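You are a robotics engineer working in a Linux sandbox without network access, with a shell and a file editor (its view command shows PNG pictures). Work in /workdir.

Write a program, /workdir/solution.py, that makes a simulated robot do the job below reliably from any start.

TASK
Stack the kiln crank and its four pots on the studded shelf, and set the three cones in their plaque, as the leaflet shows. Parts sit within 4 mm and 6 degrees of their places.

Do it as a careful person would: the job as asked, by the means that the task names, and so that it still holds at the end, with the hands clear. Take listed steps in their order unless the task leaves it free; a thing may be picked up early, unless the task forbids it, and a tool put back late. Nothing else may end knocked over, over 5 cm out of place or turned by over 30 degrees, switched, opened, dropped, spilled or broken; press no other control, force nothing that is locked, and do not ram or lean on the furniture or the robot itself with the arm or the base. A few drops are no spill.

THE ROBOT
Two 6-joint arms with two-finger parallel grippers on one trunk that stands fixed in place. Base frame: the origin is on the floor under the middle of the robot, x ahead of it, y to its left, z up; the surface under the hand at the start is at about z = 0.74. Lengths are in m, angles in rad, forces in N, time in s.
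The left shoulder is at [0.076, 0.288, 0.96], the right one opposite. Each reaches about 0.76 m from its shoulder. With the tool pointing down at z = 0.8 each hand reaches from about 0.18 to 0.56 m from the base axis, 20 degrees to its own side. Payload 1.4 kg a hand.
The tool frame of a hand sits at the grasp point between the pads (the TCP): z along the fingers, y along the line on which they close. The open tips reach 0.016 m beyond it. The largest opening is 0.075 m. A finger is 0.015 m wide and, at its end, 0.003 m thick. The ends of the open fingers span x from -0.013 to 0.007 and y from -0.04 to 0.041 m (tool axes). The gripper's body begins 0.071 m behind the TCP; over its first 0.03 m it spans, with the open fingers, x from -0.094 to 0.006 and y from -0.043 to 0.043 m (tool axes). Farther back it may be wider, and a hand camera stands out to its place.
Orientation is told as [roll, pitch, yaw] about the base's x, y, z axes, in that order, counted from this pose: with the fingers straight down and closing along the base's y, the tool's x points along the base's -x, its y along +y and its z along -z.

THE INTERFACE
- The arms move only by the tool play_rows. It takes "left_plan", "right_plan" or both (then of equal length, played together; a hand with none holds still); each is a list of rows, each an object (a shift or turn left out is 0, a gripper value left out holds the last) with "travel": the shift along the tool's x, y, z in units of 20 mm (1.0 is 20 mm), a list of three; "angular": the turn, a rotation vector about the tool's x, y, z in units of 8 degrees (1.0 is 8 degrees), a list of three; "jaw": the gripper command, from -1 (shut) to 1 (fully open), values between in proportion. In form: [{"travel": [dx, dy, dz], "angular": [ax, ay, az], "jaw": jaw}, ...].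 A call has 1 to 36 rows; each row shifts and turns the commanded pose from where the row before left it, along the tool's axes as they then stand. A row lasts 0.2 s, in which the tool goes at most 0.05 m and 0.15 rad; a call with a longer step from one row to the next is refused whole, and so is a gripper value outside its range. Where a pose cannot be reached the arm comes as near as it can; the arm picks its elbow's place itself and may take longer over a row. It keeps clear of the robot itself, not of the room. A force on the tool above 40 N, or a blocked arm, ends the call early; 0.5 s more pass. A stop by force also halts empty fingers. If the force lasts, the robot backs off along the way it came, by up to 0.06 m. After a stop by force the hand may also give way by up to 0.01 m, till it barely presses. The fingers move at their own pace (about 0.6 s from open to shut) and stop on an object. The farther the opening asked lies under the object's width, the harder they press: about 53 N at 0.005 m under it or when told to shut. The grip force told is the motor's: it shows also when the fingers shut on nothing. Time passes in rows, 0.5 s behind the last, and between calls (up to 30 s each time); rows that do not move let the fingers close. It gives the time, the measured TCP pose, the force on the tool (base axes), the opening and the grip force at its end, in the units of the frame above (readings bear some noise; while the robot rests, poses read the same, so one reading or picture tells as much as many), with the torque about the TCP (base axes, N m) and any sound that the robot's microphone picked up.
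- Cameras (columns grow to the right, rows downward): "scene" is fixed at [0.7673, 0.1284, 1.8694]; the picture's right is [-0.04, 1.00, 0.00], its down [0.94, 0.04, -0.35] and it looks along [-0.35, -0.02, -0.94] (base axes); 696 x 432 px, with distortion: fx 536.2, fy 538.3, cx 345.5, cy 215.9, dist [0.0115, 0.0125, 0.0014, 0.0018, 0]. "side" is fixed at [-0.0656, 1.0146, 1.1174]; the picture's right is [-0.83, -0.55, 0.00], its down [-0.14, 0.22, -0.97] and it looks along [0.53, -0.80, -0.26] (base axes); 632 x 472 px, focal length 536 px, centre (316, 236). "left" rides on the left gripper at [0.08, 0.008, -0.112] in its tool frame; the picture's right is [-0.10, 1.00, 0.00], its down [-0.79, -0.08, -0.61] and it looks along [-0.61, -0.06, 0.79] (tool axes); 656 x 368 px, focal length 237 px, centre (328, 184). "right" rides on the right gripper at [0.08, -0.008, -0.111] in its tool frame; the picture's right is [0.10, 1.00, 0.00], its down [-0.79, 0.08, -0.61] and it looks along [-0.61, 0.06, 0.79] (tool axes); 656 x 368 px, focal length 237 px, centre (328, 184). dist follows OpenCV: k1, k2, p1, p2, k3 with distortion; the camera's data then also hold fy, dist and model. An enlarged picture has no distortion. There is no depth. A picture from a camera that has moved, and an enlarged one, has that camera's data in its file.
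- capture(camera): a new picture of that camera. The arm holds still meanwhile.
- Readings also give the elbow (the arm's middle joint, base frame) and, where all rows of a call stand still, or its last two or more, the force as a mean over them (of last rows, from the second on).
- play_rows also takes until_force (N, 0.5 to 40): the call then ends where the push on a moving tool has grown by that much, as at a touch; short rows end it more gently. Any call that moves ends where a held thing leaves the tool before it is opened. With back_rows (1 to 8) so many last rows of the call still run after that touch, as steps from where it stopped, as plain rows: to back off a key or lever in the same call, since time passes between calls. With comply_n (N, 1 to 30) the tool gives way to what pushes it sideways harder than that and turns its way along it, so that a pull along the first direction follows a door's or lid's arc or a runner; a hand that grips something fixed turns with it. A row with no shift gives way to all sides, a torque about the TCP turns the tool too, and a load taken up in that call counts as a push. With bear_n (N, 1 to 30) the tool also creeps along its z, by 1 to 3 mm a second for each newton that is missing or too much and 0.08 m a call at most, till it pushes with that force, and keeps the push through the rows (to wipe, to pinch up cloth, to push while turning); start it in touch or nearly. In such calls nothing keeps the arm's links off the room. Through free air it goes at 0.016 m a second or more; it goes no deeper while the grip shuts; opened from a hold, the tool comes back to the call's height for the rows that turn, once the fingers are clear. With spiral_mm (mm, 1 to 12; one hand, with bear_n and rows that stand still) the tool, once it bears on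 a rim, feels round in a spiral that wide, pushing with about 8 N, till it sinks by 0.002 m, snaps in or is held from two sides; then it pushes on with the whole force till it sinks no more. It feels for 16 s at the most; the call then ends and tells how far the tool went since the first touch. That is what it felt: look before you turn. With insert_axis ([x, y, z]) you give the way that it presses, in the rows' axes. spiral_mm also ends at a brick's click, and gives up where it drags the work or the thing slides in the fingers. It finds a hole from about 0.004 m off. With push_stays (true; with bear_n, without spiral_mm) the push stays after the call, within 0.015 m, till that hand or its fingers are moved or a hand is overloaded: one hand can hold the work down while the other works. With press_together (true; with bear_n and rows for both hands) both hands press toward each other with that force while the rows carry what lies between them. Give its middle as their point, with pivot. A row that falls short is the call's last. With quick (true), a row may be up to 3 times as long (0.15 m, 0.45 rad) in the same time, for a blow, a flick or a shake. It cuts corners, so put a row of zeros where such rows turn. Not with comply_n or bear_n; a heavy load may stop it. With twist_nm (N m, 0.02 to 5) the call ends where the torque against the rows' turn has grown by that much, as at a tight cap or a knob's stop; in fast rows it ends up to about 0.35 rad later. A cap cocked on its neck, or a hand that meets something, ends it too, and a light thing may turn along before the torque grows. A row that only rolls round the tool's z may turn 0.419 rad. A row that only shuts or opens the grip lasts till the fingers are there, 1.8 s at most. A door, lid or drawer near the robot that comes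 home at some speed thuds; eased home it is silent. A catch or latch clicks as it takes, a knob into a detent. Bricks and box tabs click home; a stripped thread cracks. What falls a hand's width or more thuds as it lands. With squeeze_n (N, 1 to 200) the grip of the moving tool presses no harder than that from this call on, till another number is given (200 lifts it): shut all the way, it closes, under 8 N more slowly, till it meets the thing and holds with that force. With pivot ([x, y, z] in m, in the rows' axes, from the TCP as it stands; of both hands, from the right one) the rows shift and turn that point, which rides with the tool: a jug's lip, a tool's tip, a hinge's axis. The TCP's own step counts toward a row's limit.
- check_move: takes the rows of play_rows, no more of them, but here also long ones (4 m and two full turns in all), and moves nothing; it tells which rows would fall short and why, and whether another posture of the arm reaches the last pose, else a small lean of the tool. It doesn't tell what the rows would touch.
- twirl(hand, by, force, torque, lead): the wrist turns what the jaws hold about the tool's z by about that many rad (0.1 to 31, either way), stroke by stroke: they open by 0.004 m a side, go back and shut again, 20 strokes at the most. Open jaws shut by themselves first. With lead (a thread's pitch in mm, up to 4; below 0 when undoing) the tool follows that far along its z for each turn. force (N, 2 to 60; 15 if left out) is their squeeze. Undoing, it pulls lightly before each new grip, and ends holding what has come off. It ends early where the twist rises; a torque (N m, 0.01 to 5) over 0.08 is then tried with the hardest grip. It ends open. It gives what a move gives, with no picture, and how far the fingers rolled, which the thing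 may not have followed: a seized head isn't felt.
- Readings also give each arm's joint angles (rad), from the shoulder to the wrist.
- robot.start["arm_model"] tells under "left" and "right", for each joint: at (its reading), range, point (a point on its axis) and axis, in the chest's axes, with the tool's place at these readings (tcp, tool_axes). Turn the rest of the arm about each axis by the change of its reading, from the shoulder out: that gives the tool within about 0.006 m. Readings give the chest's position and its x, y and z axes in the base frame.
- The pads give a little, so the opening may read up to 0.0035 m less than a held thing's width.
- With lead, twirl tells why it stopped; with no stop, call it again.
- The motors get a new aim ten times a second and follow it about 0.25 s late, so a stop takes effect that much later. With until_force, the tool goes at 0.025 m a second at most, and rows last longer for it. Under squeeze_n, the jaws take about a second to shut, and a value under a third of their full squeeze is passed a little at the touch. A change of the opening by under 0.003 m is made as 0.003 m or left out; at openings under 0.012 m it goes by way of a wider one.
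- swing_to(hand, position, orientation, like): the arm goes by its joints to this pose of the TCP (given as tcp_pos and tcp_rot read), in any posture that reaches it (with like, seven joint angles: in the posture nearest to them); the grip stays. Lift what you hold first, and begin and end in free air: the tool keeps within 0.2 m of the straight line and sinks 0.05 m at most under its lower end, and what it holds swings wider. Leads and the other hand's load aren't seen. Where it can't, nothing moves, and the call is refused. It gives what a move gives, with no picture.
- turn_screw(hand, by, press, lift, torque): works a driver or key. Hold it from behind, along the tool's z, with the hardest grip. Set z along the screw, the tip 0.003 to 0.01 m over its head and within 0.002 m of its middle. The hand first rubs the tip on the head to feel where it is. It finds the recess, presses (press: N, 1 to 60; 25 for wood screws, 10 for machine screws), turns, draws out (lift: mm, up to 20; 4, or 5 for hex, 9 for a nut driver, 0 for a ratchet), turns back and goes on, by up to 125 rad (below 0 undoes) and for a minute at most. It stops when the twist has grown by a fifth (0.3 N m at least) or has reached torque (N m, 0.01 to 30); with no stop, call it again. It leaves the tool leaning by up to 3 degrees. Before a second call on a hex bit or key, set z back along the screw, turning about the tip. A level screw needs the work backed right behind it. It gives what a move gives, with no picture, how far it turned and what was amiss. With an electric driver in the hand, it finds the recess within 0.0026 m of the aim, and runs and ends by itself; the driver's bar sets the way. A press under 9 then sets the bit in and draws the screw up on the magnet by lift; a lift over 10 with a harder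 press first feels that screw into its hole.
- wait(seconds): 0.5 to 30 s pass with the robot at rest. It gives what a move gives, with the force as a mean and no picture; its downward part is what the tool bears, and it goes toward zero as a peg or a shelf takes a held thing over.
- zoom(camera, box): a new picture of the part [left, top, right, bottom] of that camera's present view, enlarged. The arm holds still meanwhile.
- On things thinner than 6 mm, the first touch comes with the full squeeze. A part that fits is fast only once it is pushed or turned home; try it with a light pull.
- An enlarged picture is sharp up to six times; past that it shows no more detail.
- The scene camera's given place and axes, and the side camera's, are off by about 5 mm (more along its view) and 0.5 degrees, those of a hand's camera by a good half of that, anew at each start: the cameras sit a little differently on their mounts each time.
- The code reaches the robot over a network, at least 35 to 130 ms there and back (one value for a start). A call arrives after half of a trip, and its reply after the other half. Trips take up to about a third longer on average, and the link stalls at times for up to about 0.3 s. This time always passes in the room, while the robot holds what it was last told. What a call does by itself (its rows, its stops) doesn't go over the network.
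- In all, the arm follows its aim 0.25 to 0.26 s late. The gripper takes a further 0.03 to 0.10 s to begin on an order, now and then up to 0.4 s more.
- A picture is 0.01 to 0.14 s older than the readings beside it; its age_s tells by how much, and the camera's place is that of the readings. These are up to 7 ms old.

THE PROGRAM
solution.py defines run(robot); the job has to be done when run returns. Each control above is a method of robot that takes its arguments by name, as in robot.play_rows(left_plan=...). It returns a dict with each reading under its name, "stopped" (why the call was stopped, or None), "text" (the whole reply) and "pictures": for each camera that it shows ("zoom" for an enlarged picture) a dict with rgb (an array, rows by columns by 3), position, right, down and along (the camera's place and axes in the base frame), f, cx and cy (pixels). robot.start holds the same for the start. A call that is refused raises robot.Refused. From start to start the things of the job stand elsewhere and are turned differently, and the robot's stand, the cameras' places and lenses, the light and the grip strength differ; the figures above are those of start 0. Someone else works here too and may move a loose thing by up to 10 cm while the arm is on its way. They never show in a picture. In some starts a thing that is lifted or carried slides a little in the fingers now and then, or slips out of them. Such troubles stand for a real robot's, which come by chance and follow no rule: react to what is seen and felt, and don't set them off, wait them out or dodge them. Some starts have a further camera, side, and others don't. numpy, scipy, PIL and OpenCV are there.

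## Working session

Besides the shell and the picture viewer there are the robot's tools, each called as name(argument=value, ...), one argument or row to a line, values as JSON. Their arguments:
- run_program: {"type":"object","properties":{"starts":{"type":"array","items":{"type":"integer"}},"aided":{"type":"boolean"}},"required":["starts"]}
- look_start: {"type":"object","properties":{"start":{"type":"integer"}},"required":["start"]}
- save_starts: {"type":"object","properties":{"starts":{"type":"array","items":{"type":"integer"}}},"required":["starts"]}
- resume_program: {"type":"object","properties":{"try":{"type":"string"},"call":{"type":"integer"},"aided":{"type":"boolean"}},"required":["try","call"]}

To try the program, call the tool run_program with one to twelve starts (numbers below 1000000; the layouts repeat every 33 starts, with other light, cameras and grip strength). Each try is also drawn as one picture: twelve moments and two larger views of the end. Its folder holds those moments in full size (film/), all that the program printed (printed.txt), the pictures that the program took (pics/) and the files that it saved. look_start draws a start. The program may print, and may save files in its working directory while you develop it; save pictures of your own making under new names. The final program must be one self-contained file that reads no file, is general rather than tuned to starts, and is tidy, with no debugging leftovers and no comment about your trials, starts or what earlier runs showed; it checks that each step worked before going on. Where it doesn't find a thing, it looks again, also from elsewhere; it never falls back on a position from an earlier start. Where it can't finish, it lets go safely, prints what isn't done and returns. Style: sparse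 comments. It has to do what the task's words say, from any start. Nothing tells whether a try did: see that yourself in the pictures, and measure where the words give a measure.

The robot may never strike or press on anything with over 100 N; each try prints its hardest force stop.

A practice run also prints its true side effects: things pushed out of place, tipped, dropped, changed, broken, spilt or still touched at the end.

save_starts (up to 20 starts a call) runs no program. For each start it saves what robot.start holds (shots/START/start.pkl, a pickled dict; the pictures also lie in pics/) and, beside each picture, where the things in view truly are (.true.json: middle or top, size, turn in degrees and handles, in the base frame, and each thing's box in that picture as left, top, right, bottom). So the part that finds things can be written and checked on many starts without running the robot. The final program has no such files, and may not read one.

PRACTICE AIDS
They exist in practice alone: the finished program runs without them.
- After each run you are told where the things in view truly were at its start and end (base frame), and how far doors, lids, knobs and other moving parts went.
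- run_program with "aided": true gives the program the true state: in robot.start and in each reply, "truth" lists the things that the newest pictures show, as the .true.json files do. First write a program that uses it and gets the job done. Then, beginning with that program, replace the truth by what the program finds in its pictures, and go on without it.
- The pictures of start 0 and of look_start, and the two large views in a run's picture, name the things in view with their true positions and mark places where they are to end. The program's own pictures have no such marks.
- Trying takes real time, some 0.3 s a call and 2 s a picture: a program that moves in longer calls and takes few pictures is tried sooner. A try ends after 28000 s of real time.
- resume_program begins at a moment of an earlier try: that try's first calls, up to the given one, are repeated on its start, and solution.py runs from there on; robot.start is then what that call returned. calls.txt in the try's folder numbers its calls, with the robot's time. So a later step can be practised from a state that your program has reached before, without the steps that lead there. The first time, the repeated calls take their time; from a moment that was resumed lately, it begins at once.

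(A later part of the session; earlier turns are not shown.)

```bash
cd /workdir && cat src/arm.py src/room.py
```

```text
from vision import *

OPEN, EMPTY = 0.075, 0.003
BLOCKS = {
    'zero': ([0] * 6, [0.025, 0.02, 0.02, 0.03, 0.03, 0.04]),
    'base': ([0] * 5, [0.015, 0.015, 0.008, 0.015, 0.015]),
    'mount': ([0] * 6, [0.003] * 3 + [0.005] * 3),
    'sag': ([0.0007, 0.0006, 0.0045, 0.01], [0.0006, 0.0006, 0.003, 0.005]),
    'lash': ([0.0018, 0.0006, 0.0004, 0.0004, 0.0004, 0.0005], [0.0008] + [0.0003] * 5),
    'rest': ([0] * 6, [0.0006] * 3 + [0.0012] * 3),
}
ENDS = np.cumsum([0] + [len(m) for m, _ in BLOCKS.values()])
PART = {name: slice(a, b) for name, a, b in zip(BLOCKS, ENDS, ENDS[1:])}
MEANS, SIZES = (np.concatenate(column).astype(float) for column in zip(*BLOCKS.values()))
JITTER = np.array([0.0003] * 3 + [0.0007] * 3)
STICTION = np.array([0.0013, 0.0058, 0.0025, 0.002, 0.0017, 0.0015])  # how far each joint trails its aim
STIFFNESS = np.array([80.0, 80, 90, 10, 10, 10])
MASSES = {'setter': 0.17, 'blue': 0.083, 'pink': 0.065, 'green': 0.065, 'yellow': 0.055, 'plaque': 0.06, 'tall': 0.06,
          'short': 0.033}


class Trouble(Exception):
    """A step did not work."""


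def weight_torques(points, axes, p, R):
    masses = [(1.4, (points[1] + points[2]) / 2), (1.0, (points[2] + points[3]) / 2), (0.45, points[3]),
              (0.4, points[4] + 0.02 * R[:, 2]), (0.7, p + R @ [-0.044, 0, -0.09])]
    out = []
    for j in range(1, 5):
        moment = sum(m * (c - points[j]) for m, c in masses[j - 1:])
        out.append(9.81 * (moment[0] * axes[j][1] - moment[1] * axes[j][0]))
    return np.array(out)


def finger_balls():
    """Balls over one finger: x, distance from its pad, z and radius."""
    rows = []
    for z, far, r in ((0.0148, -0.007, 0.0015), (0.01, -0.013, 0.002), (0.004, -0.017, 0.0025), (-0.004, -0.023, 0.003),
                      (-0.012, -0.03, 0.004), (-0.022, -0.039, 0.006), (-0.034, -0.052, 0.009), (-0.047, -0.072, 0.012),
                      (-0.061, -0.097, 0.0145)):
        first, last = 0.007 - r + 0.1 * r, far + r
        rows += [(x, r, z, r) for x in np.linspace(first, last, 2 + int((first - last) / (0.004 + 1.2 * r)))]
    return np.array(rows)


PADS = finger_balls()
PALM = np.array([(x, y, -0.08, 0.016) for x in np.linspace(-0.084, -0.004, 5) for y in (-0.029, 0, 0.029)]
                + [(-0.08, 0, -0.103, 0.024), (-0.044, 0, -0.11, 0.034), (-0.044, 0, -0.135, 0.034)])
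STICK = np.array([(x, 0.1 * x, -0.121, 0.011) for x in (0.01, 0.028, 0.046, 0.062)] + [(0.086, 0.008, -0.119, 0.018)])
HAND_BALLS = 2 * len(PADS) + len(PALM) + len(STICK)


def own_gap(hand, balls):
    """The gap between the hand and its own arm's foot and upper arm, for sets of balls."""
    foot = np.broadcast_to(np.r_[arm_root(hand) - 0.05 * UP, 0.055], (len(balls), 1, 4))
    mine = np.concatenate([foot, balls[:, HAND_BALLS + 11:HAND_BALLS + 16]], 1)[:, None]
    outer = balls[:, [0, len(PADS), HAND_BALLS - 1, HAND_BALLS - 3], None]
    return (np.linalg.norm(outer[..., :3] - mine[..., :3], axis=-1) - outer[..., 3] - mine[..., 3]).min((1, 2))


class Arm:
    """Moves one arm, and learns from its camera where the hand truly is (a Kalman filter over the arm's faults)."""

    def __init__(self, robot, hand):
        self.robot, self.hand = robot, hand
        self.x, self.P = MEANS.copy(), np.diag(SIZES ** 2)
        self.slack = self.droop = np.zeros(6)
        self.q = read_joints(hand, robot.start)
        self.read(robot.start)
        self.aim, self.seen_at = self.q.copy(), self.q.copy()
        picture = robot.start['pictures'][hand]
        eye, (p, R) = eye_of(picture), fk(hand, self.q)
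        self.lens = lens_of(picture)
        self.camera = (R.T @ (eye.p - p), R.T @ eye.R)
        self.held = self.load = self.gripped = self.stopped = None
        self.bearing = False

    def read(self, reply):
        q = read_joints(self.hand, reply)
        p, R = fk(self.hand, q)
        miss = np.r_[reply[self.hand + '_tcp_pos'] - p, log(read_rot(reply[self.hand + '_tcp_rot']) @ R.T)]
        w = np.array([8.0] * 3 + [1.0] * 3)
        J = jacobian(self.hand, q) * w[:, None]
        q = q + np.linalg.solve(J.T @ J + 0.3 * np.eye(6), J.T @ (miss * w))
        self.take_up(q)
        self.refresh()
        self.width, self.squeeze = reply[self.hand + '_width'], reply[self.hand + '_finger_force']
        self.force = np.array(reply.get(self.hand + '_mean force', reply[self.hand + '_force']))

    def take_up(self, q):
        self.slack = np.clip(self.slack - (q - self.q) / (MEANS[PART['lash']] + 0.0005), -1, 1)
        self.q = q

    def bend(self, q, x):
        d = x[PART['zero']] + x[PART['lash']] * self.slack
        d[1:5] += x[PART['sag']] * weight_torques(*chain(self.hand, q))
        return d

    def frame(self, x):
        """The turn and shift from the arm's own frame to the room's."""
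        base, root = x[PART['base']], arm_root(self.hand)
        turn = exp([base[3], base[4], 0.0])
        return turn, root + base[:3] - turn @ root

    def refresh(self):
        self.bent, self.stand = self.bend(self.q, self.x), self.frame(self.x)

    def pose(self, q):
        """The tool's pose at other readings, with the arm bent as it is now."""
        (p, R), (turn, shift) = fk(self.hand, q + self.bent), self.stand
        return turn @ p + shift, turn @ R

    def balls(self, q, width, loaded=False):
        """For many readings, the tool's places and balls over the hand and the arm."""
        (_, shoulder, elbow, wrist, centre, _), axes, p, R = chain(self.hand, q + self.bent)
        hand = np.tile(np.vstack([PADS, PADS, PALM, STICK * [1, SIDE[self.hand], 1, 1]]), (len(q), 1, 1))
        hand[:, :2 * len(PADS), 1] += np.reshape(width, (-1, 1)) / 2
        hand[:, :len(PADS), 1] *= -1
        links = [centre + k * axes[4] for k in (0, 0.045, 0.078)] + [(centre + wrist) / 2]
        links += [*np.linspace(wrist, elbow, 7), *np.linspace(elbow, shoulder, 6)[1:]]
        pts = [hand[..., :3] @ R.swapaxes(1, 2) + p[:, None], np.stack(links, 1)]
        radii = [hand[0, :, 3], np.r_[0.038, 0.038, 0.038, np.full(len(links) - 3, 0.045)]]
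        if loaded and self.held is not None:
            cover = self.held.shape.cover
            pts.append((cover[:, :3] @ self.load[1].T + self.load[0]) @ R.swapaxes(1, 2) + p[:, None])
            radii.append(cover[:, 3])
        turn, shift = self.stand
        pts = np.concatenate(pts, 1) @ turn.T + shift
        return p @ turn.T + shift, np.dstack([pts, np.tile(np.concatenate(radii), (len(q), 1))])

    def detours(self, q, ways=1):
        """Postures over one, and behind it or in more ways round it."""
        p, R = self.pose(q)
        back = unit((arm_root(self.hand) - p) * [1, 1, 0])
        moves = [up * UP for up in (0.03, 0.07, 0.12, 0.19)]
        moves += [up * UP + r * rz(k * 2 * math.pi / ways) @ back for k in range(ways)
                  for up, r in ((0.02, 0.06), (0.07, 0.07), (0.14, 0.08), (0.04, 0.14))]
        return [d for d in self.rough_joints(p + moves, R) if within(d, 0.03)]

    def drawn_in(self, az, r, z, tilt):
        return self.rough_joints(arm_root(self.hand) * [1, 1, 0] + rz(az) @ [r, 0, z], tool_rot(az, tilt))

    def havens(self):
        """Postures near the arm's foot, to pass through."""
        found = (self.drawn_in(az, *rest) for az in np.arange(-1.6, 1.7, 0.4)
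                 for rest in ((0.3, 0.9, 0.2), (0.42, 0.9, 0.4), (0.24, 1.0, 0.2), (0.38, 1.04, 0.6), (0.3, 1.18, 0.8)))
        return [q for q in found if within(q, 0.03)]

    def tool(self, x=None):
        x = self.x if x is None else x
        p, R = fk(self.hand, self.q + self.bend(self.q, x))
        (turn, shift), rest = self.frame(x), x[PART['rest']]
        return turn @ p + shift + rest[:3], exp(rest[3:]) @ turn @ R

    def lens_pose(self, x=None):
        """The camera's pose in the tool's frame."""
        mount = (self.x if x is None else x)[PART['mount']]
        return self.camera[0] + mount[:3], exp(mount[3:]) @ self.camera[1]

    def eye(self, x=None):
        (p, R), (at, axes) = self.tool(x), self.lens_pose(x)
        return Eye(p + R @ at, R @ axes)

    def rough_joints(self, p, R):
        turn, shift = self.stand
        return ik(self.hand, (p - shift) @ turn, turn.T @ R) - self.bent

    def joints(self, p, R):
        """The readings at which the tool truly has this pose."""
        rest = self.x[PART['rest']]
        q = self.rough_joints(p - rest[:3], exp(-rest[3:]) @ R)
        if not within(q, -0.01):
            raise Trouble('a pose is out of reach')
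        return q + self.bent - self.bend(q, self.x)

    def expect(self):
        """The camera pose that the model expects, a square root of its covariance, and its slopes."""
        keep, rest = math.exp(-np.abs(self.q - self.seen_at).max() / 0.4), PART['rest']
        self.seen_at = self.q.copy()
        self.x[rest] *= keep
        self.P[rest] *= keep
        self.P[:, rest] *= keep
        self.P[rest, rest] += np.diag((1 - keep ** 2) * SIZES[rest] ** 2)
        eye, J = self.eye(), []
        for step in np.eye(len(self.x)) * 1e-5:
            other = self.eye(self.x + step)
            J.append(np.r_[other.p - eye.p, log(other.R @ eye.R.T)] / 1e-5)
        J = np.array(J).T
        return eye, np.linalg.cholesky(J @ self.P @ J.T + np.diag(JITTER ** 2)), J

    def learn(self, J, root, twist, covariance):
        S = root @ root.T
        gain = self.P @ J.T @ np.linalg.inv(S)
        self.x = self.x + gain @ twist
        self.P = self.P - gain @ (S - covariance) @ gain.T
        self.refresh()

    def hold(self, body, anew=True):
        """Notes where a body lies in the hand; anew, also as the place where it was gripped."""
        p, R = self.tool()
        self.held, self.load = body, (R.T @ (body.p - p), R.T @ body.R)
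        self.gripped = self.load if anew else self.gripped

    def centre(self, point, across):
        """The pads square the held body: one of its points comes between them, one of its axes across them."""
        at, axes = self.load
        middle = (at + axes @ point) * [1, 0, 1]
        axes = exp(np.cross(axes @ across, [0, 1, 0])) @ axes
        self.load = self.gripped = (middle - axes @ point, axes)

    def carry(self):
        if self.held is not None:
            p, R = self.tool()
            self.held.p, self.held.R = p + R @ self.load[0], R @ self.load[1]

    def tool_for(self, p, R):
        """The tool's pose that puts the held body there."""
        axes = R @ self.load[1].T
        return p - axes @ self.load[0], axes

    def burden(self, q):
        """How far the joints give under the weight that the hand bears."""
        if self.held is None or not self.bearing:
            return 0.0
        points, axes, p, R = chain(self.hand, q)
        middle = p + R @ (self.load[0] + self.load[1] @ self.held.shape.solids[0].middle)
        return MASSES.get(self.held.kind, 0) * (np.cross(middle - points, 9.81 * UP) * axes).sum(1) / STIFFNESS

    def play(self, aims, **options):
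        """Sends joint aims as rows; without any, one row that stands still."""
        poses, rows = [fk(self.hand, q) for q in [self.aim] + aims], []
        for (p0, A), (p1, B) in zip(poses, poses[1:]):
            turn = log(A.T @ B)
            n = math.ceil(max(np.linalg.norm(p1 - p0) / 0.048, np.linalg.norm(turn) / 0.145, 0.5))
            rows += [{'travel': ((p1 - p0) @ A @ exp(k * turn / n) / n / 0.02).tolist(),
                      'angular': (np.degrees(turn / n) / 8).tolist()} for k in range(n)]
        rows = rows or [{'jaw': options.pop('jaw')}]
        for first in range(0, len(rows), 36):
            try:
                reply = self.robot.play_rows(**{self.hand + '_plan': rows[first:first + 36]}, **options)
            except self.robot.Refused as refusal:
                raise Trouble(f'a move of the {self.hand} arm was refused: {refusal}')
            self.stopped = reply['stopped'] or next((key for key in reply if 'out of reach' in key), None)
            if self.stopped:
                break
        for q in () if self.stopped else aims[:-1]:
            self.take_up(q - aims[-1] + read_joints(self.hand, reply))
        self.read(reply)
        self.aim = self.q.copy() if self.stopped else aims[-1] if aims else self.aim
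        self.carry()

    def follow(self, path, pace=1.0, eased=True, gain=0.7, **options):
        """Moves the joints through waypoints, aiming ahead by their friction, load and droop."""
        aims, q = [], self.q
        for goal in path:
            lead = self.droop + self.burden(goal) + STICTION * np.clip((goal - q) / 0.002, -1, 1)
            (p0, A), (p1, B) = fk(self.hand, q), fk(self.hand, goal)
            size = max(np.abs(goal - q).max() / 0.1, np.linalg.norm(p1 - p0) / 0.035, np.linalg.norm(log(A.T @ B)) / 0.11)
            t = np.linspace(0, 1, math.ceil(size / pace * (1 + 0.5 * eased) + 0.001) + 1 + 2 * eased)[bool(aims):]
            aims += [np.clip(q + (goal - q) * s + lead, LOW, HIGH) for s in (t * t * (3 - 2 * t) if eased else t)]
            q = goal
        self.play(aims, **options)
        if self.stopped:
            raise Trouble(f'the {self.hand} arm was stopped: {self.stopped}')
        self.droop = np.clip(self.droop + gain * (q - self.q), -0.06, 0.06)
        if self.held is not None and self.width < EMPTY:
            raise Trouble(f'the {self.held.kind} has slipped out')

    def grip(self, width, squeeze=200):
        self.play([], jaw=float(np.clip(2 * width / OPEN - 1, -1, 1)), squeeze_n=squeeze)

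    def release(self, width):
        self.held = None
        self.grip(width)

    def shift(self, p, R, pace=0.4, gain=0.45, **options):
        """A straight move to a true pose."""
        p0, A = self.tool()
        n = max(1, math.ceil(max(np.linalg.norm(p - p0) / 0.012, np.linalg.norm(log(R @ A.T)) / 0.04)))
        path = [self.joints(p0 + (p - p0) * k / n, exp(log(R @ A.T) * k / n) @ A) for k in range(1, n + 1)]
        self.follow(path, pace, False, gain, **options)

    def settle(self, p, R, slack=0.001, upright=0.0015, point=(0, 0, 0), tries=6):
        """Nudges the arm till a point of the tool stands where that pose puts it, or is held up; returns the miss."""
        before = -math.inf
        for left in range(tries, -1, -1):
            at, axes = self.tool()
            miss = p + R @ point - at - axes @ point
            there = math.hypot(*miss[:2]) < slack and abs(miss[2]) < upright and np.linalg.norm(log(R @ axes.T)) < 0.012
            if there or left == 0 or 0.8 * before > miss[2] < -0.0025 > before:
                return miss
            before = miss[2]
            self.shift(p, R)
from find import *
from arm import *
import heapq

NO_MARGIN = 0.02


def block(xs, ys, zs):
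    return np.array([(x, y, z) for x in xs for y in ys for z in zs], float)


# What stands round the work, from the table's near right corner.
FURNITURE = [
    block((0.03, 0.4), (-0.8, -0.05), (0.3, 1.09)),
    block((0.35, 1.0), (-0.8, -0.035), (0.3, 1.2)),
    block((0.412, 0.7), (0.08, 0.57), (0.7, 1.035)),
    np.array([(x, y, z) for y in (0.52, 1.02) for x, z in ((0.375, 0.7), (0.55, 1.025), (0.8, 1.025), (0.8, 0.7))]),
    block((0.3, 1.0), (1.1, 1.8), (0.3, 0.92)),
]
TRUNK = [block((-0.15, 0.168), (-0.44, 0.44), (0.76, 0.866)), block((-0.08, 0.03), (-0.05, 0.05), (0.8, 1.8))]


class Room:
    """What is known of the table, and the ways of an arm through it."""

    def __init__(self, corner):
        self.bodies = []
        self.furnish(corner, np.zeros(3))

    def furnish(self, corner, stand):
        self.corner = np.array(corner)
        self.area = np.c_[self.corner, self.corner + BENCH]
        self.fixed = [Solid(f + np.r_[self.corner, 0]) for f in FURNITURE] + [Solid(f + stand) for f in TRUNK]

    def all(self, *kinds):
        return [b for b in self.bodies if b.kind in kinds]

    def one(self, kind):
        return next(iter(self.all(kind)), None)

    def over(self, body, skip=()):
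        """The bodies that stand on one, or above it."""
        return [b for b in self.bodies if b not in skip and b.p[2] > body.p[2] + 0.003
                and math.dist(b.p[:2], body.p[:2]) < max(b.shape.radius, body.shape.radius)]

    def on_table(self, pts, border):
        return ((pts[..., :2] > self.area[:, 0] + border) & (pts[..., :2] < self.area[:, 1] - border)).all(-1)

    def gaps(self, balls, skip=(), other=None):
        """For sets of balls (set, ball, 4), the gap to each obstacle near by, as rows."""
        flat, rows = balls.reshape(-1, 4).astype(np.float32), []
        pts, radii = flat[:, :3], flat[:, 3]
        low, high = (np.ascontiguousarray(pts.T) + s * (radii + NO_MARGIN) for s in (-1, 1))

        def near(a, b):
            return np.flatnonzero(((low < b[:, None].astype(np.float32)) & (high > a[:, None].astype(np.float32))).all(0))

        def add(found, gap):
            row = np.full(len(flat), NO_MARGIN, np.float32)
            row[found] = gap - radii[found]
            rows.append(row.reshape(len(balls), -1).min(1))

        for solid in self.fixed:
            found = near(solid.corners.min(0), solid.corners.max(0))
            add(found, solid.depth(pts[found]))
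        for body in self.bodies:
            corners = body.at(body.shape.corners)
            found = near(corners.min(0), corners.max(0)) if body not in skip else ()
            if len(found):
                local = body.local(pts[found])
                add(found, np.min([s.depth(local) for s in body.shape.solids], 0))
        if other is not None:
            theirs = other.balls(other.q[None], OPEN)[1][0]
            theirs = theirs[theirs[:, 3] > 0.012]
            found = near(theirs[:, :3].min(0) - 0.08, theirs[:, :3].max(0) + 0.08)
            add(found, (cdist(pts[found], theirs[:, :3]) - theirs[:, 3]).min(1) - 0.025)
        return np.array(rows)

    def sweep_gaps(self, arm, path, width, other):
        """Tool places and least gaps along joint waypoints, with what the arm holds."""
        pts, balls = arm.balls(np.array(path), width, loaded=True)
        gap = self.gaps(balls, [arm.held], other).min(0)
        gap = np.minimum(gap, (balls[..., 2] - balls[..., 3]).min(1) - TABLE)
        return pts, np.minimum(gap, own_gap(arm.hand, balls))

    def route(self, arm, goal, other, width):
        """Joint waypoints from where the arm stands to a goal, or None."""
        for ways, margin in ((1, 0.015), (8, 0.015), (8, 0.007)):
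            nodes = [arm.q, goal] + arm.detours(arm.q, ways) + arm.detours(goal, ways) + arm.havens()
            path = self.link(arm, nodes, other, width, margin)
            if path:
                return path
        return None

    def link(self, arm, nodes, other, width, margin):
        """The shortest free way from the first posture to the second, kept over the table when the arm carries something."""
        at, gap = self.sweep_gaps(arm, nodes, width, other)
        ends = np.minimum(gap[:2], margin) - 0.002
        carried = arm.held is not None
        border = min(0.0, *((p[:2] - self.corner).min() - 0.01 for p in at[:2]))

        def length(i, j):
            high = max(at[i, 2], at[j, 2]) - max(at[0, 2], at[1, 2])
            return np.linalg.norm(at[i] - at[j]) + 0.1 * np.linalg.norm(nodes[i] - nodes[j]) + 0.03 + carried * max(high, 0)

        def free(i, j):
            n = 2 + int(max(np.linalg.norm(at[i] - at[j]) / 0.01, np.abs(nodes[i] - nodes[j]).max() / 0.05))
            pts, gaps = self.sweep_gaps(arm, np.linspace(nodes[i], nodes[j], n), width, other)
            need = (ends + 0.2 * cdist(pts, at[:2])).min(1)
            return (gaps >= np.minimum(need, margin)).all() and (not carried or self.on_table(pts, border).all())

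        usable = [0, 1] + [k for k in range(2, len(nodes)) if gap[k] > ends.min()]
        queue, done = [(0.0, 0.0, [0])], set()
        while queue:
            _, cost, way = heapq.heappop(queue)
            if way[-1] in done or (len(way) > 1 and not free(*way[-2:])):
                continue
            if way[-1] == 1:
                return [nodes[k] for k in way[1:]]
            done.add(way[-1])
            for k in set(usable) - done:
                step = cost + length(way[-1], k)
                heapq.heappush(queue, (step + (length(k, 1) if k != 1 else 0), step, way + [k]))
        return None
```

```bash
cd /workdir && cat src/vision.py
```

```text
from shapes import *
import copy


def lookup(image, uv):
    """Bilinear values of an image at an array of pixel places."""
    flat = uv.reshape(-1, 2).astype(np.float32)
    count = len(flat)
    if count == 0:
        return np.zeros(uv.shape[:-1] + image.shape[2:], np.float32)
    flat = np.vstack([flat, np.zeros((-count % 1024, 2), np.float32)]).reshape(-1, 1024, 2)
    out = cv2.remap(image, flat, None, cv2.INTER_LINEAR, borderMode=cv2.BORDER_REPLICATE)
    return out.reshape((-1,) + image.shape[2:])[:count].reshape(uv.shape[:-1] + image.shape[2:])


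class Eye:
    """A camera pose; R holds the picture's right, down and along as columns."""

    def __init__(self, p, R):
        self.p, self.R = np.array(p, float), np.array(R, float)


def eye_of(picture):
    u, _, vt = np.linalg.svd(np.c_[picture['right'], picture['down'], picture['along']])
    return Eye(picture['position'], u @ vt)


def lens_of(picture):
    """Focal length, centre and size, in pixels."""
    return float(picture['f']), np.array([picture['cx'], picture['cy']]), np.array(picture['rgb'].shape[1::-1])


class View:
    """One undistorted picture, taken from an eye."""

    def __init__(self, picture, eye):
        self.eye, self.f = eye, float(picture['f'])
        self.centre = np.array([picture['cx'], picture['cy']]) - 0.5
        self.rgb = np.ascontiguousarray(picture['rgb'][:, :, :3]).astype(np.float32)
        self.size = np.array(self.rgb.shape[1::-1])
        self.lab = cv2.cvtColor(cv2.GaussianBlur(self.rgb, (0, 0), 0.8) / 255, cv2.COLOR_RGB2Lab)
        self.maps = {}

    def pixels(self, c):
        scale = self.f / np.maximum(c[..., 2], 1e-3)
        return np.stack([self.centre[k] + scale * c[..., k] for k in (0, 1)], -1)

    def project(self, pts):
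        return self.pixels((np.asarray(pts) - self.eye.p) @ self.eye.R)

    def inside(self, uv, border=3):
        u, v, (right, bottom) = uv[..., 0], uv[..., 1], self.size - 1 - border
        return (u > border) & (v > border) & (u < right) & (v < bottom)

    def around(self, pts, border):
        """The part of the picture that shows these points, or None."""
        uv = self.project(pts)
        x0, y0 = np.clip(uv.min(0) - border, 0, self.size).astype(int)
        x1, y1 = np.clip(uv.max(0) + border, 0, self.size).astype(int)
        if min(x1 - x0, y1 - y0) < 12:
            return None
        part = copy.copy(self)
        part.lab, tint = (np.ascontiguousarray(a[y0:y1, x0:x1]) for a in (self.lab, self.tint()))
        part.centre, part.size, part.maps = self.centre - [x0, y0], np.array([x1 - x0, y1 - y0]), {'tint': tint}
        return part

    def tint(self):
        """Log colour ratios and brightness, against the table's."""
        if 'tint' not in self.maps:
            c = np.log(cv2.GaussianBlur(self.rgb, (0, 0), 0.8) + 12)
            tint = np.dstack([c[..., 0] - c[..., 1], c[..., 2] - c[..., 1], c[..., 1]])
            table, some = np.float32([-0.28, 0.17, 5.1]), tint[::4, ::4].reshape(-1, 3)
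            for reach in (0.16, 0.08):
                near = some[(np.abs(some - table) < [reach, reach, 0.6]).all(1)]
                table = np.median(near, 0) if len(near) > 0.02 * len(some) else table
            self.maps['tint'] = tint - table
        return self.maps['tint']

    def edge_map(self, spread):
        """Edge strength in eight directions, stacked downward and smeared by some pixels."""
        spread = max(1, int(round(spread)))
        if spread not in self.maps:
            gx, gy = (cv2.Sobel(self.lab, cv2.CV_32F, *d, scale=0.125) for d in ((1, 0), (0, 1)))
            xx, yy, xy = (np.einsum('ijk,ijk->ij', a, b) for a, b in ((gx, gx), (gy, gy), (gx, gy)))
            size, norm = (xx + yy) / (xx + yy + 9), np.hypot(2 * xy, xx - yy) + 1e-6
            cos, sin = (xx - yy) / norm / 2, xy / norm
            disc = cv2.getStructuringElement(cv2.MORPH_ELLIPSE, (2 * (spread // 2) + 1,) * 2)
            layers = [np.square(0.5 + cos * math.cos(a) + sin * math.sin(a)) for a in np.arange(8) * math.pi / 4]
            layers = np.array([cv2.GaussianBlur(cv2.dilate(size * a * a * a, disc), (0, 0), 0.6 * spread) for a in layers], np.float32)
            self.maps[spread] = np.vstack(layers - 0.7 * layers.mean(0))
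        return self.maps[spread]


def hidden(eye, pts, blockers):
    """Which points lie behind a body; the gripper's solids count a little larger than they are."""
    out = np.zeros(len(pts), bool)
    for b in blockers:
        e, local = b.local(eye.p), b.local(pts)
        grow = 0.001 if b.kind == 'gripper' else -0.00025
        for solid in b.shape.solids:
            out |= solid.hides(e, local, grow)
    return out


class Trace:
    """The edge samples of one body that one view should show."""

    def __init__(self, view, body, blockers, gap=4.0):
        self.view, self.body = view, body
        rows = body.shape.contours(body.local(view.eye.p))
        self.pts, self.tan, self.ink = rows[:, :3], rows[:, 3:6], rows[:, 6]
        self.pts += np.clip(TABLE + PAINT - body.at(self.pts)[:, 2:], 0, PAINT) * body.R[2]
        uv, _, depth, stretch = self.image()
        walked = np.floor(np.cumsum(np.minimum(stretch * STEP / gap, 1)))
        self.keep(view.inside(uv) & (depth > 0.06) & (np.diff(walked, prepend=-1) > 0))
        if len(self.pts):
            self.keep(~hidden(view.eye, body.at(self.pts), [body] + [b for b in blockers if b is not body]))

    def keep(self, mask):
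        self.pts, self.tan, self.ink = self.pts[mask], self.tan[mask], self.ink[mask]

    def image(self):
        """Pixels, edge normals, depths and pixels per metre along the edge."""
        v = self.view
        c = (self.body.at(self.pts) - v.eye.p) @ v.eye.R
        t = self.tan @ self.body.R.T @ v.eye.R
        z = np.maximum(c[:, 2:], 1e-3)
        d = v.f * (t[:, :2] - c[:, :2] * t[:, 2:] / z) / z
        stretch = np.linalg.norm(d, axis=1) + 1e-9
        return v.pixels(c), np.c_[-d[:, 1], d[:, 0]] / stretch[:, None], c[:, 2], stretch

    def match(self, reach):
        """Looks along each normal for the best edge (or ink line) within reach pixels."""
        uv, n, depth, _ = self.image()
        reach = int(math.ceil(reach))
        t = np.arange(-reach - 1, reach + 2.0)
        side = np.array([-1.5, 0, 1.5])[None, None, :, None] * np.c_[n[:, 1], -n[:, 0]][:, None, None]
        line = uv[:, None, None] + t[None, :, None, None] * n[:, None, None] + side
        half = np.where(self.ink > 0, self.ink * self.view.f / depth * 0.5 + 1.5, 0.75)
        off = half[:, None, None, None] * n[:, None, None]
        a, b = (lookup(self.view.lab, line + s * off).mean(2) for s in (1, -1))
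        g = np.linalg.norm(a - b, axis=2) / 1.5
        inked = self.ink > 0
        if inked.any():
            mid = lookup(self.view.lab, line[inked]).mean(2)
            g[inked] = np.maximum((a[inked] + b[inked])[..., 0] / 2 - mid[..., 0], 0) / 2
        lo, mid, hi = g[:, :-2], g[:, 1:-1], g[:, 2:]
        worth = (mid >= lo) * (mid > hi) * mid / (mid + 4) * np.exp(-(t[1:-1] / reach) ** 2 * 1.2)
        k = worth.argmax(1)
        lo, mid, hi, worth = (x[np.arange(len(k)), k] for x in (lo, mid, hi, worth))
        shift = t[1:-1][k] + np.clip(0.5 * (lo - hi) / np.minimum(lo - 2 * mid + hi, -1e-6), -0.5, 0.5)
        self.found, self.normal = uv + shift[:, None] * n, n
        self.weight = (worth > 0) * mid ** 2 / (mid ** 2 + 4)

    def misses(self):
        return ((self.found - self.view.project(self.body.at(self.pts))) * self.normal).sum(1)

    def slopes(self, about):
        """Change of each sample along its normal, in pixels, for a shift of the body and a turn about a point."""
        v, world = self.view, self.body.at(self.pts)
        c = (world - v.eye.p) @ v.eye.R
        g = np.c_[self.normal, -(self.normal * c[:, :2]).sum(1) / c[:, 2]] * (v.f / c[:, 2:]) @ v.eye.R.T
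        return np.c_[g, np.cross(world - about, g)], c[:, 2]


def doubt_of(shift=0.0, lift=0.0, lean=0.0, turn=0.0):
    return np.array([shift, shift, lift, lean, lean, turn])


def spread_of(doubt):
    """A square root of a pose covariance, with a column for each freedom."""
    return np.diag(doubt)[:, doubt > 0]


class Fit:
    """Moves an eye and some loose bodies, each within its spread, till their edges lie on the pictures' edges."""

    def __init__(self, views, bodies, loose, eye_spread, blockers=(), riders=(), gap=4.0):
        self.views, self.bodies, self.eye, self.gap = views, list(bodies), views[0].eye, gap
        self.blockers, self.riders = list(bodies) + list(blockers), list(riders)
        self.slots, count = {}, 0
        for thing, spread in {self.eye: eye_spread, **loose}.items():
            self.slots[thing] = (slice(count, count + spread.shape[1]), spread)
            count += spread.shape[1]
        self.x = np.zeros(count)
        self.home = {t: (t.p.copy(), t.R.copy()) for t in list(self.slots) + self.riders}
        self.trace()

    def trace(self):
        traces = (Trace(v, b, self.blockers, self.gap) for v in self.views for b in self.bodies)
        self.traces = [t for t in traces if len(t.pts)]

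    def twist(self, thing):
        if thing not in self.slots:
            return np.zeros(6)
        part, spread = self.slots[thing]
        return spread @ self.x[part]

    def place(self):
        for thing, (p, R) in self.home.items():
            d = self.twist(thing)
            thing.p, thing.R = p + d[:3], exp(d[3:]) @ R
        p, R = self.home[self.eye]
        turn = self.eye.R @ R.T
        for b in self.riders:
            b.p, b.R = self.eye.p + turn @ (b.p - p), turn @ b.R

    def undo(self):
        self.x[:] = 0
        self.place()

    def scores(self, thing, twists, spread):
        """How well the edges would lie after each of many twists of the eye or of one body."""
        chosen = [b for b in self.bodies if b not in self.riders] if thing is self.eye else [thing]
        turns, score, count = Rotation.from_rotvec(twists[:, 3:]).as_matrix(), np.zeros(len(twists)), 1e-6
        traces = [t for t in self.traces if t.body in chosen]
        skip = 1 + sum(len(t.pts) for t in traces) * len(twists) // 3000000
        if thing is self.eye:
            M = (turns @ self.eye.R).swapaxes(1, 2)
            M = np.dstack([M, -M @ twists[:, :3, None]])
        else:
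            M = np.dstack([self.eye.R.T @ turns, (thing.p - self.eye.p + twists[:, :3]) @ self.eye.R])
        for t in traces:
            v, n, pts = t.view, t.image()[1][::skip], t.body.at(t.pts[::skip]) - thing.p
            pts = np.c_[pts, np.ones(len(pts))].T.astype(np.float32)
            x, y, z = (M[:, k].astype(np.float32) @ pts for k in range(3))
            z = v.f / np.maximum(z, 1e-3)
            x, y = x * z + float(v.centre[0]), y * z + float(v.centre[1])
            x[(y < 1) | (y > int(v.size[1]) - 2)] = -9
            y += (np.round(np.arctan2(n[:, 1], n[:, 0]) * 8 / math.pi) % 8 * v.size[1]).astype(np.float32)
            score += cv2.remap(v.edge_map(spread * (v.f / self.views[0].f) ** 0.8), x, y, cv2.INTER_LINEAR).sum(1)
            count += len(n)
        return score / count

    def sweep(self, thing, twists, spread):
        """Takes the likeliest of many twists."""
        part, factor = self.slots[thing]
        steps = twists @ np.linalg.pinv(factor).T
        self.x[part] += steps[np.argmax(self.scores(thing, twists, spread) - 0.002 * ((steps + self.x[part]) ** 2).sum(1))]
        self.place()
        self.trace()

    def anchor(self, body, p, R):
        """Counts a body's spread from another pose than the one it has."""
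        part, spread = self.slots[body]
        self.home[body], self.x[part] = (p, R), np.linalg.pinv(spread) @ np.r_[body.p - p, log(body.R @ R.T)]

    def leap(self, body, twists, gain=0.08, spread=None):
        """Moves a body beyond its spread by the best of some twists, if it fits clearly better there."""
        d = twists[self.scores(body, twists, 2).argmax()]
        if spread is None and np.abs(d / doubt_of(0.002, 0.002, 0.07, 0.07)).max() < 1:
            return False
        x, (p, R), slot, (before, samples) = self.x.copy(), self.home[body], self.slots[body], self.support([body])
        d, self.x[slot[0]] = d + self.twist(body), 0
        self.home[body], self.slots[body] = (p + d[:3], exp(d[3:]) @ R), slot if spread is None else (slot[0], spread)
        share, count = self.again((5, 3, 2)).support([body])
        if share >= max(before + gain, 0.5) and count >= 20 and share * count > 0.9 * before * samples:
            return True
        self.x, self.home[body], self.slots[body] = x, (p, R), slot
        self.again((3, 2))
        return False

    def again(self, reaches):
        self.place()
        self.trace()
        return self.settle(reaches)

    def without(self, bodies):
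        """Settles anew with no regard to some bodies."""
        everything = self.bodies, self.blockers
        self.bodies, self.blockers = ([b for b in some if b not in bodies] for some in everything)
        self.again((5, 3, 2))
        self.bodies, self.blockers = everything
        self.trace()

    def settle(self, reaches=(6, 4, 3, 2)):
        self.info = np.eye(len(self.x))
        for i, reach in enumerate(reaches):
            if i == len(reaches) - 2:
                self.trace()
            for t in self.traces:
                t.match(reach)
            for cut in (1.0, 0.6, 0.4):
                self.info, pull = np.eye(len(self.x)), -self.x
                for t in self.traces:
                    J = np.zeros((len(t.pts), len(self.x)))
                    slopes, depth = t.slopes(self.eye.p)
                    if t.body not in self.riders:
                        part, spread = self.slots[self.eye]
                        J[:, part] = -slopes @ spread
                    if t.body in self.slots:
                        part, spread = self.slots[t.body]
                        J[:, part] = t.slopes(t.body.p)[0] @ spread
                    r = t.misses()
                    w = t.weight / (1 + (r / (cut * reach)) ** 2) ** 2 / (1.5 + (0.0005 * t.view.f / depth) ** 2)
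                    self.info += J.T @ (w[:, None] * J)
                    pull = pull + J.T @ (w * r)
                self.x = self.x + np.linalg.solve(self.info, pull)
                self.place()
        return self

    def covariance(self, thing):
        part, spread = self.slots[thing]
        return spread @ np.linalg.inv(self.info)[part, part] @ spread.T

    def support(self, bodies=None):
        """The share of the edge samples that lie on a clear edge, and their number."""
        good, count = 0.0, 0
        for t in self.traces:
            if bodies is None or t.body in bodies:
                t.match(3)
                slack = 0.9 + 0.0002 * t.view.f / t.image()[2]
                good += (t.weight * (np.abs(t.misses()) < slack)).sum()
                count += len(t.pts)
        return good / max(count, 1), count


def grid(*axes):
    """All combinations of six (half range, step) pairs, as twists."""
    ticks = [np.arange(-round(a[0] / a[1]), round(a[0] / a[1]) + 1) * a[1] if a else np.zeros(1) for a in axes]
    return np.stack(np.meshgrid(*ticks, indexing='ij'), -1).reshape(-1, len(axes))
```

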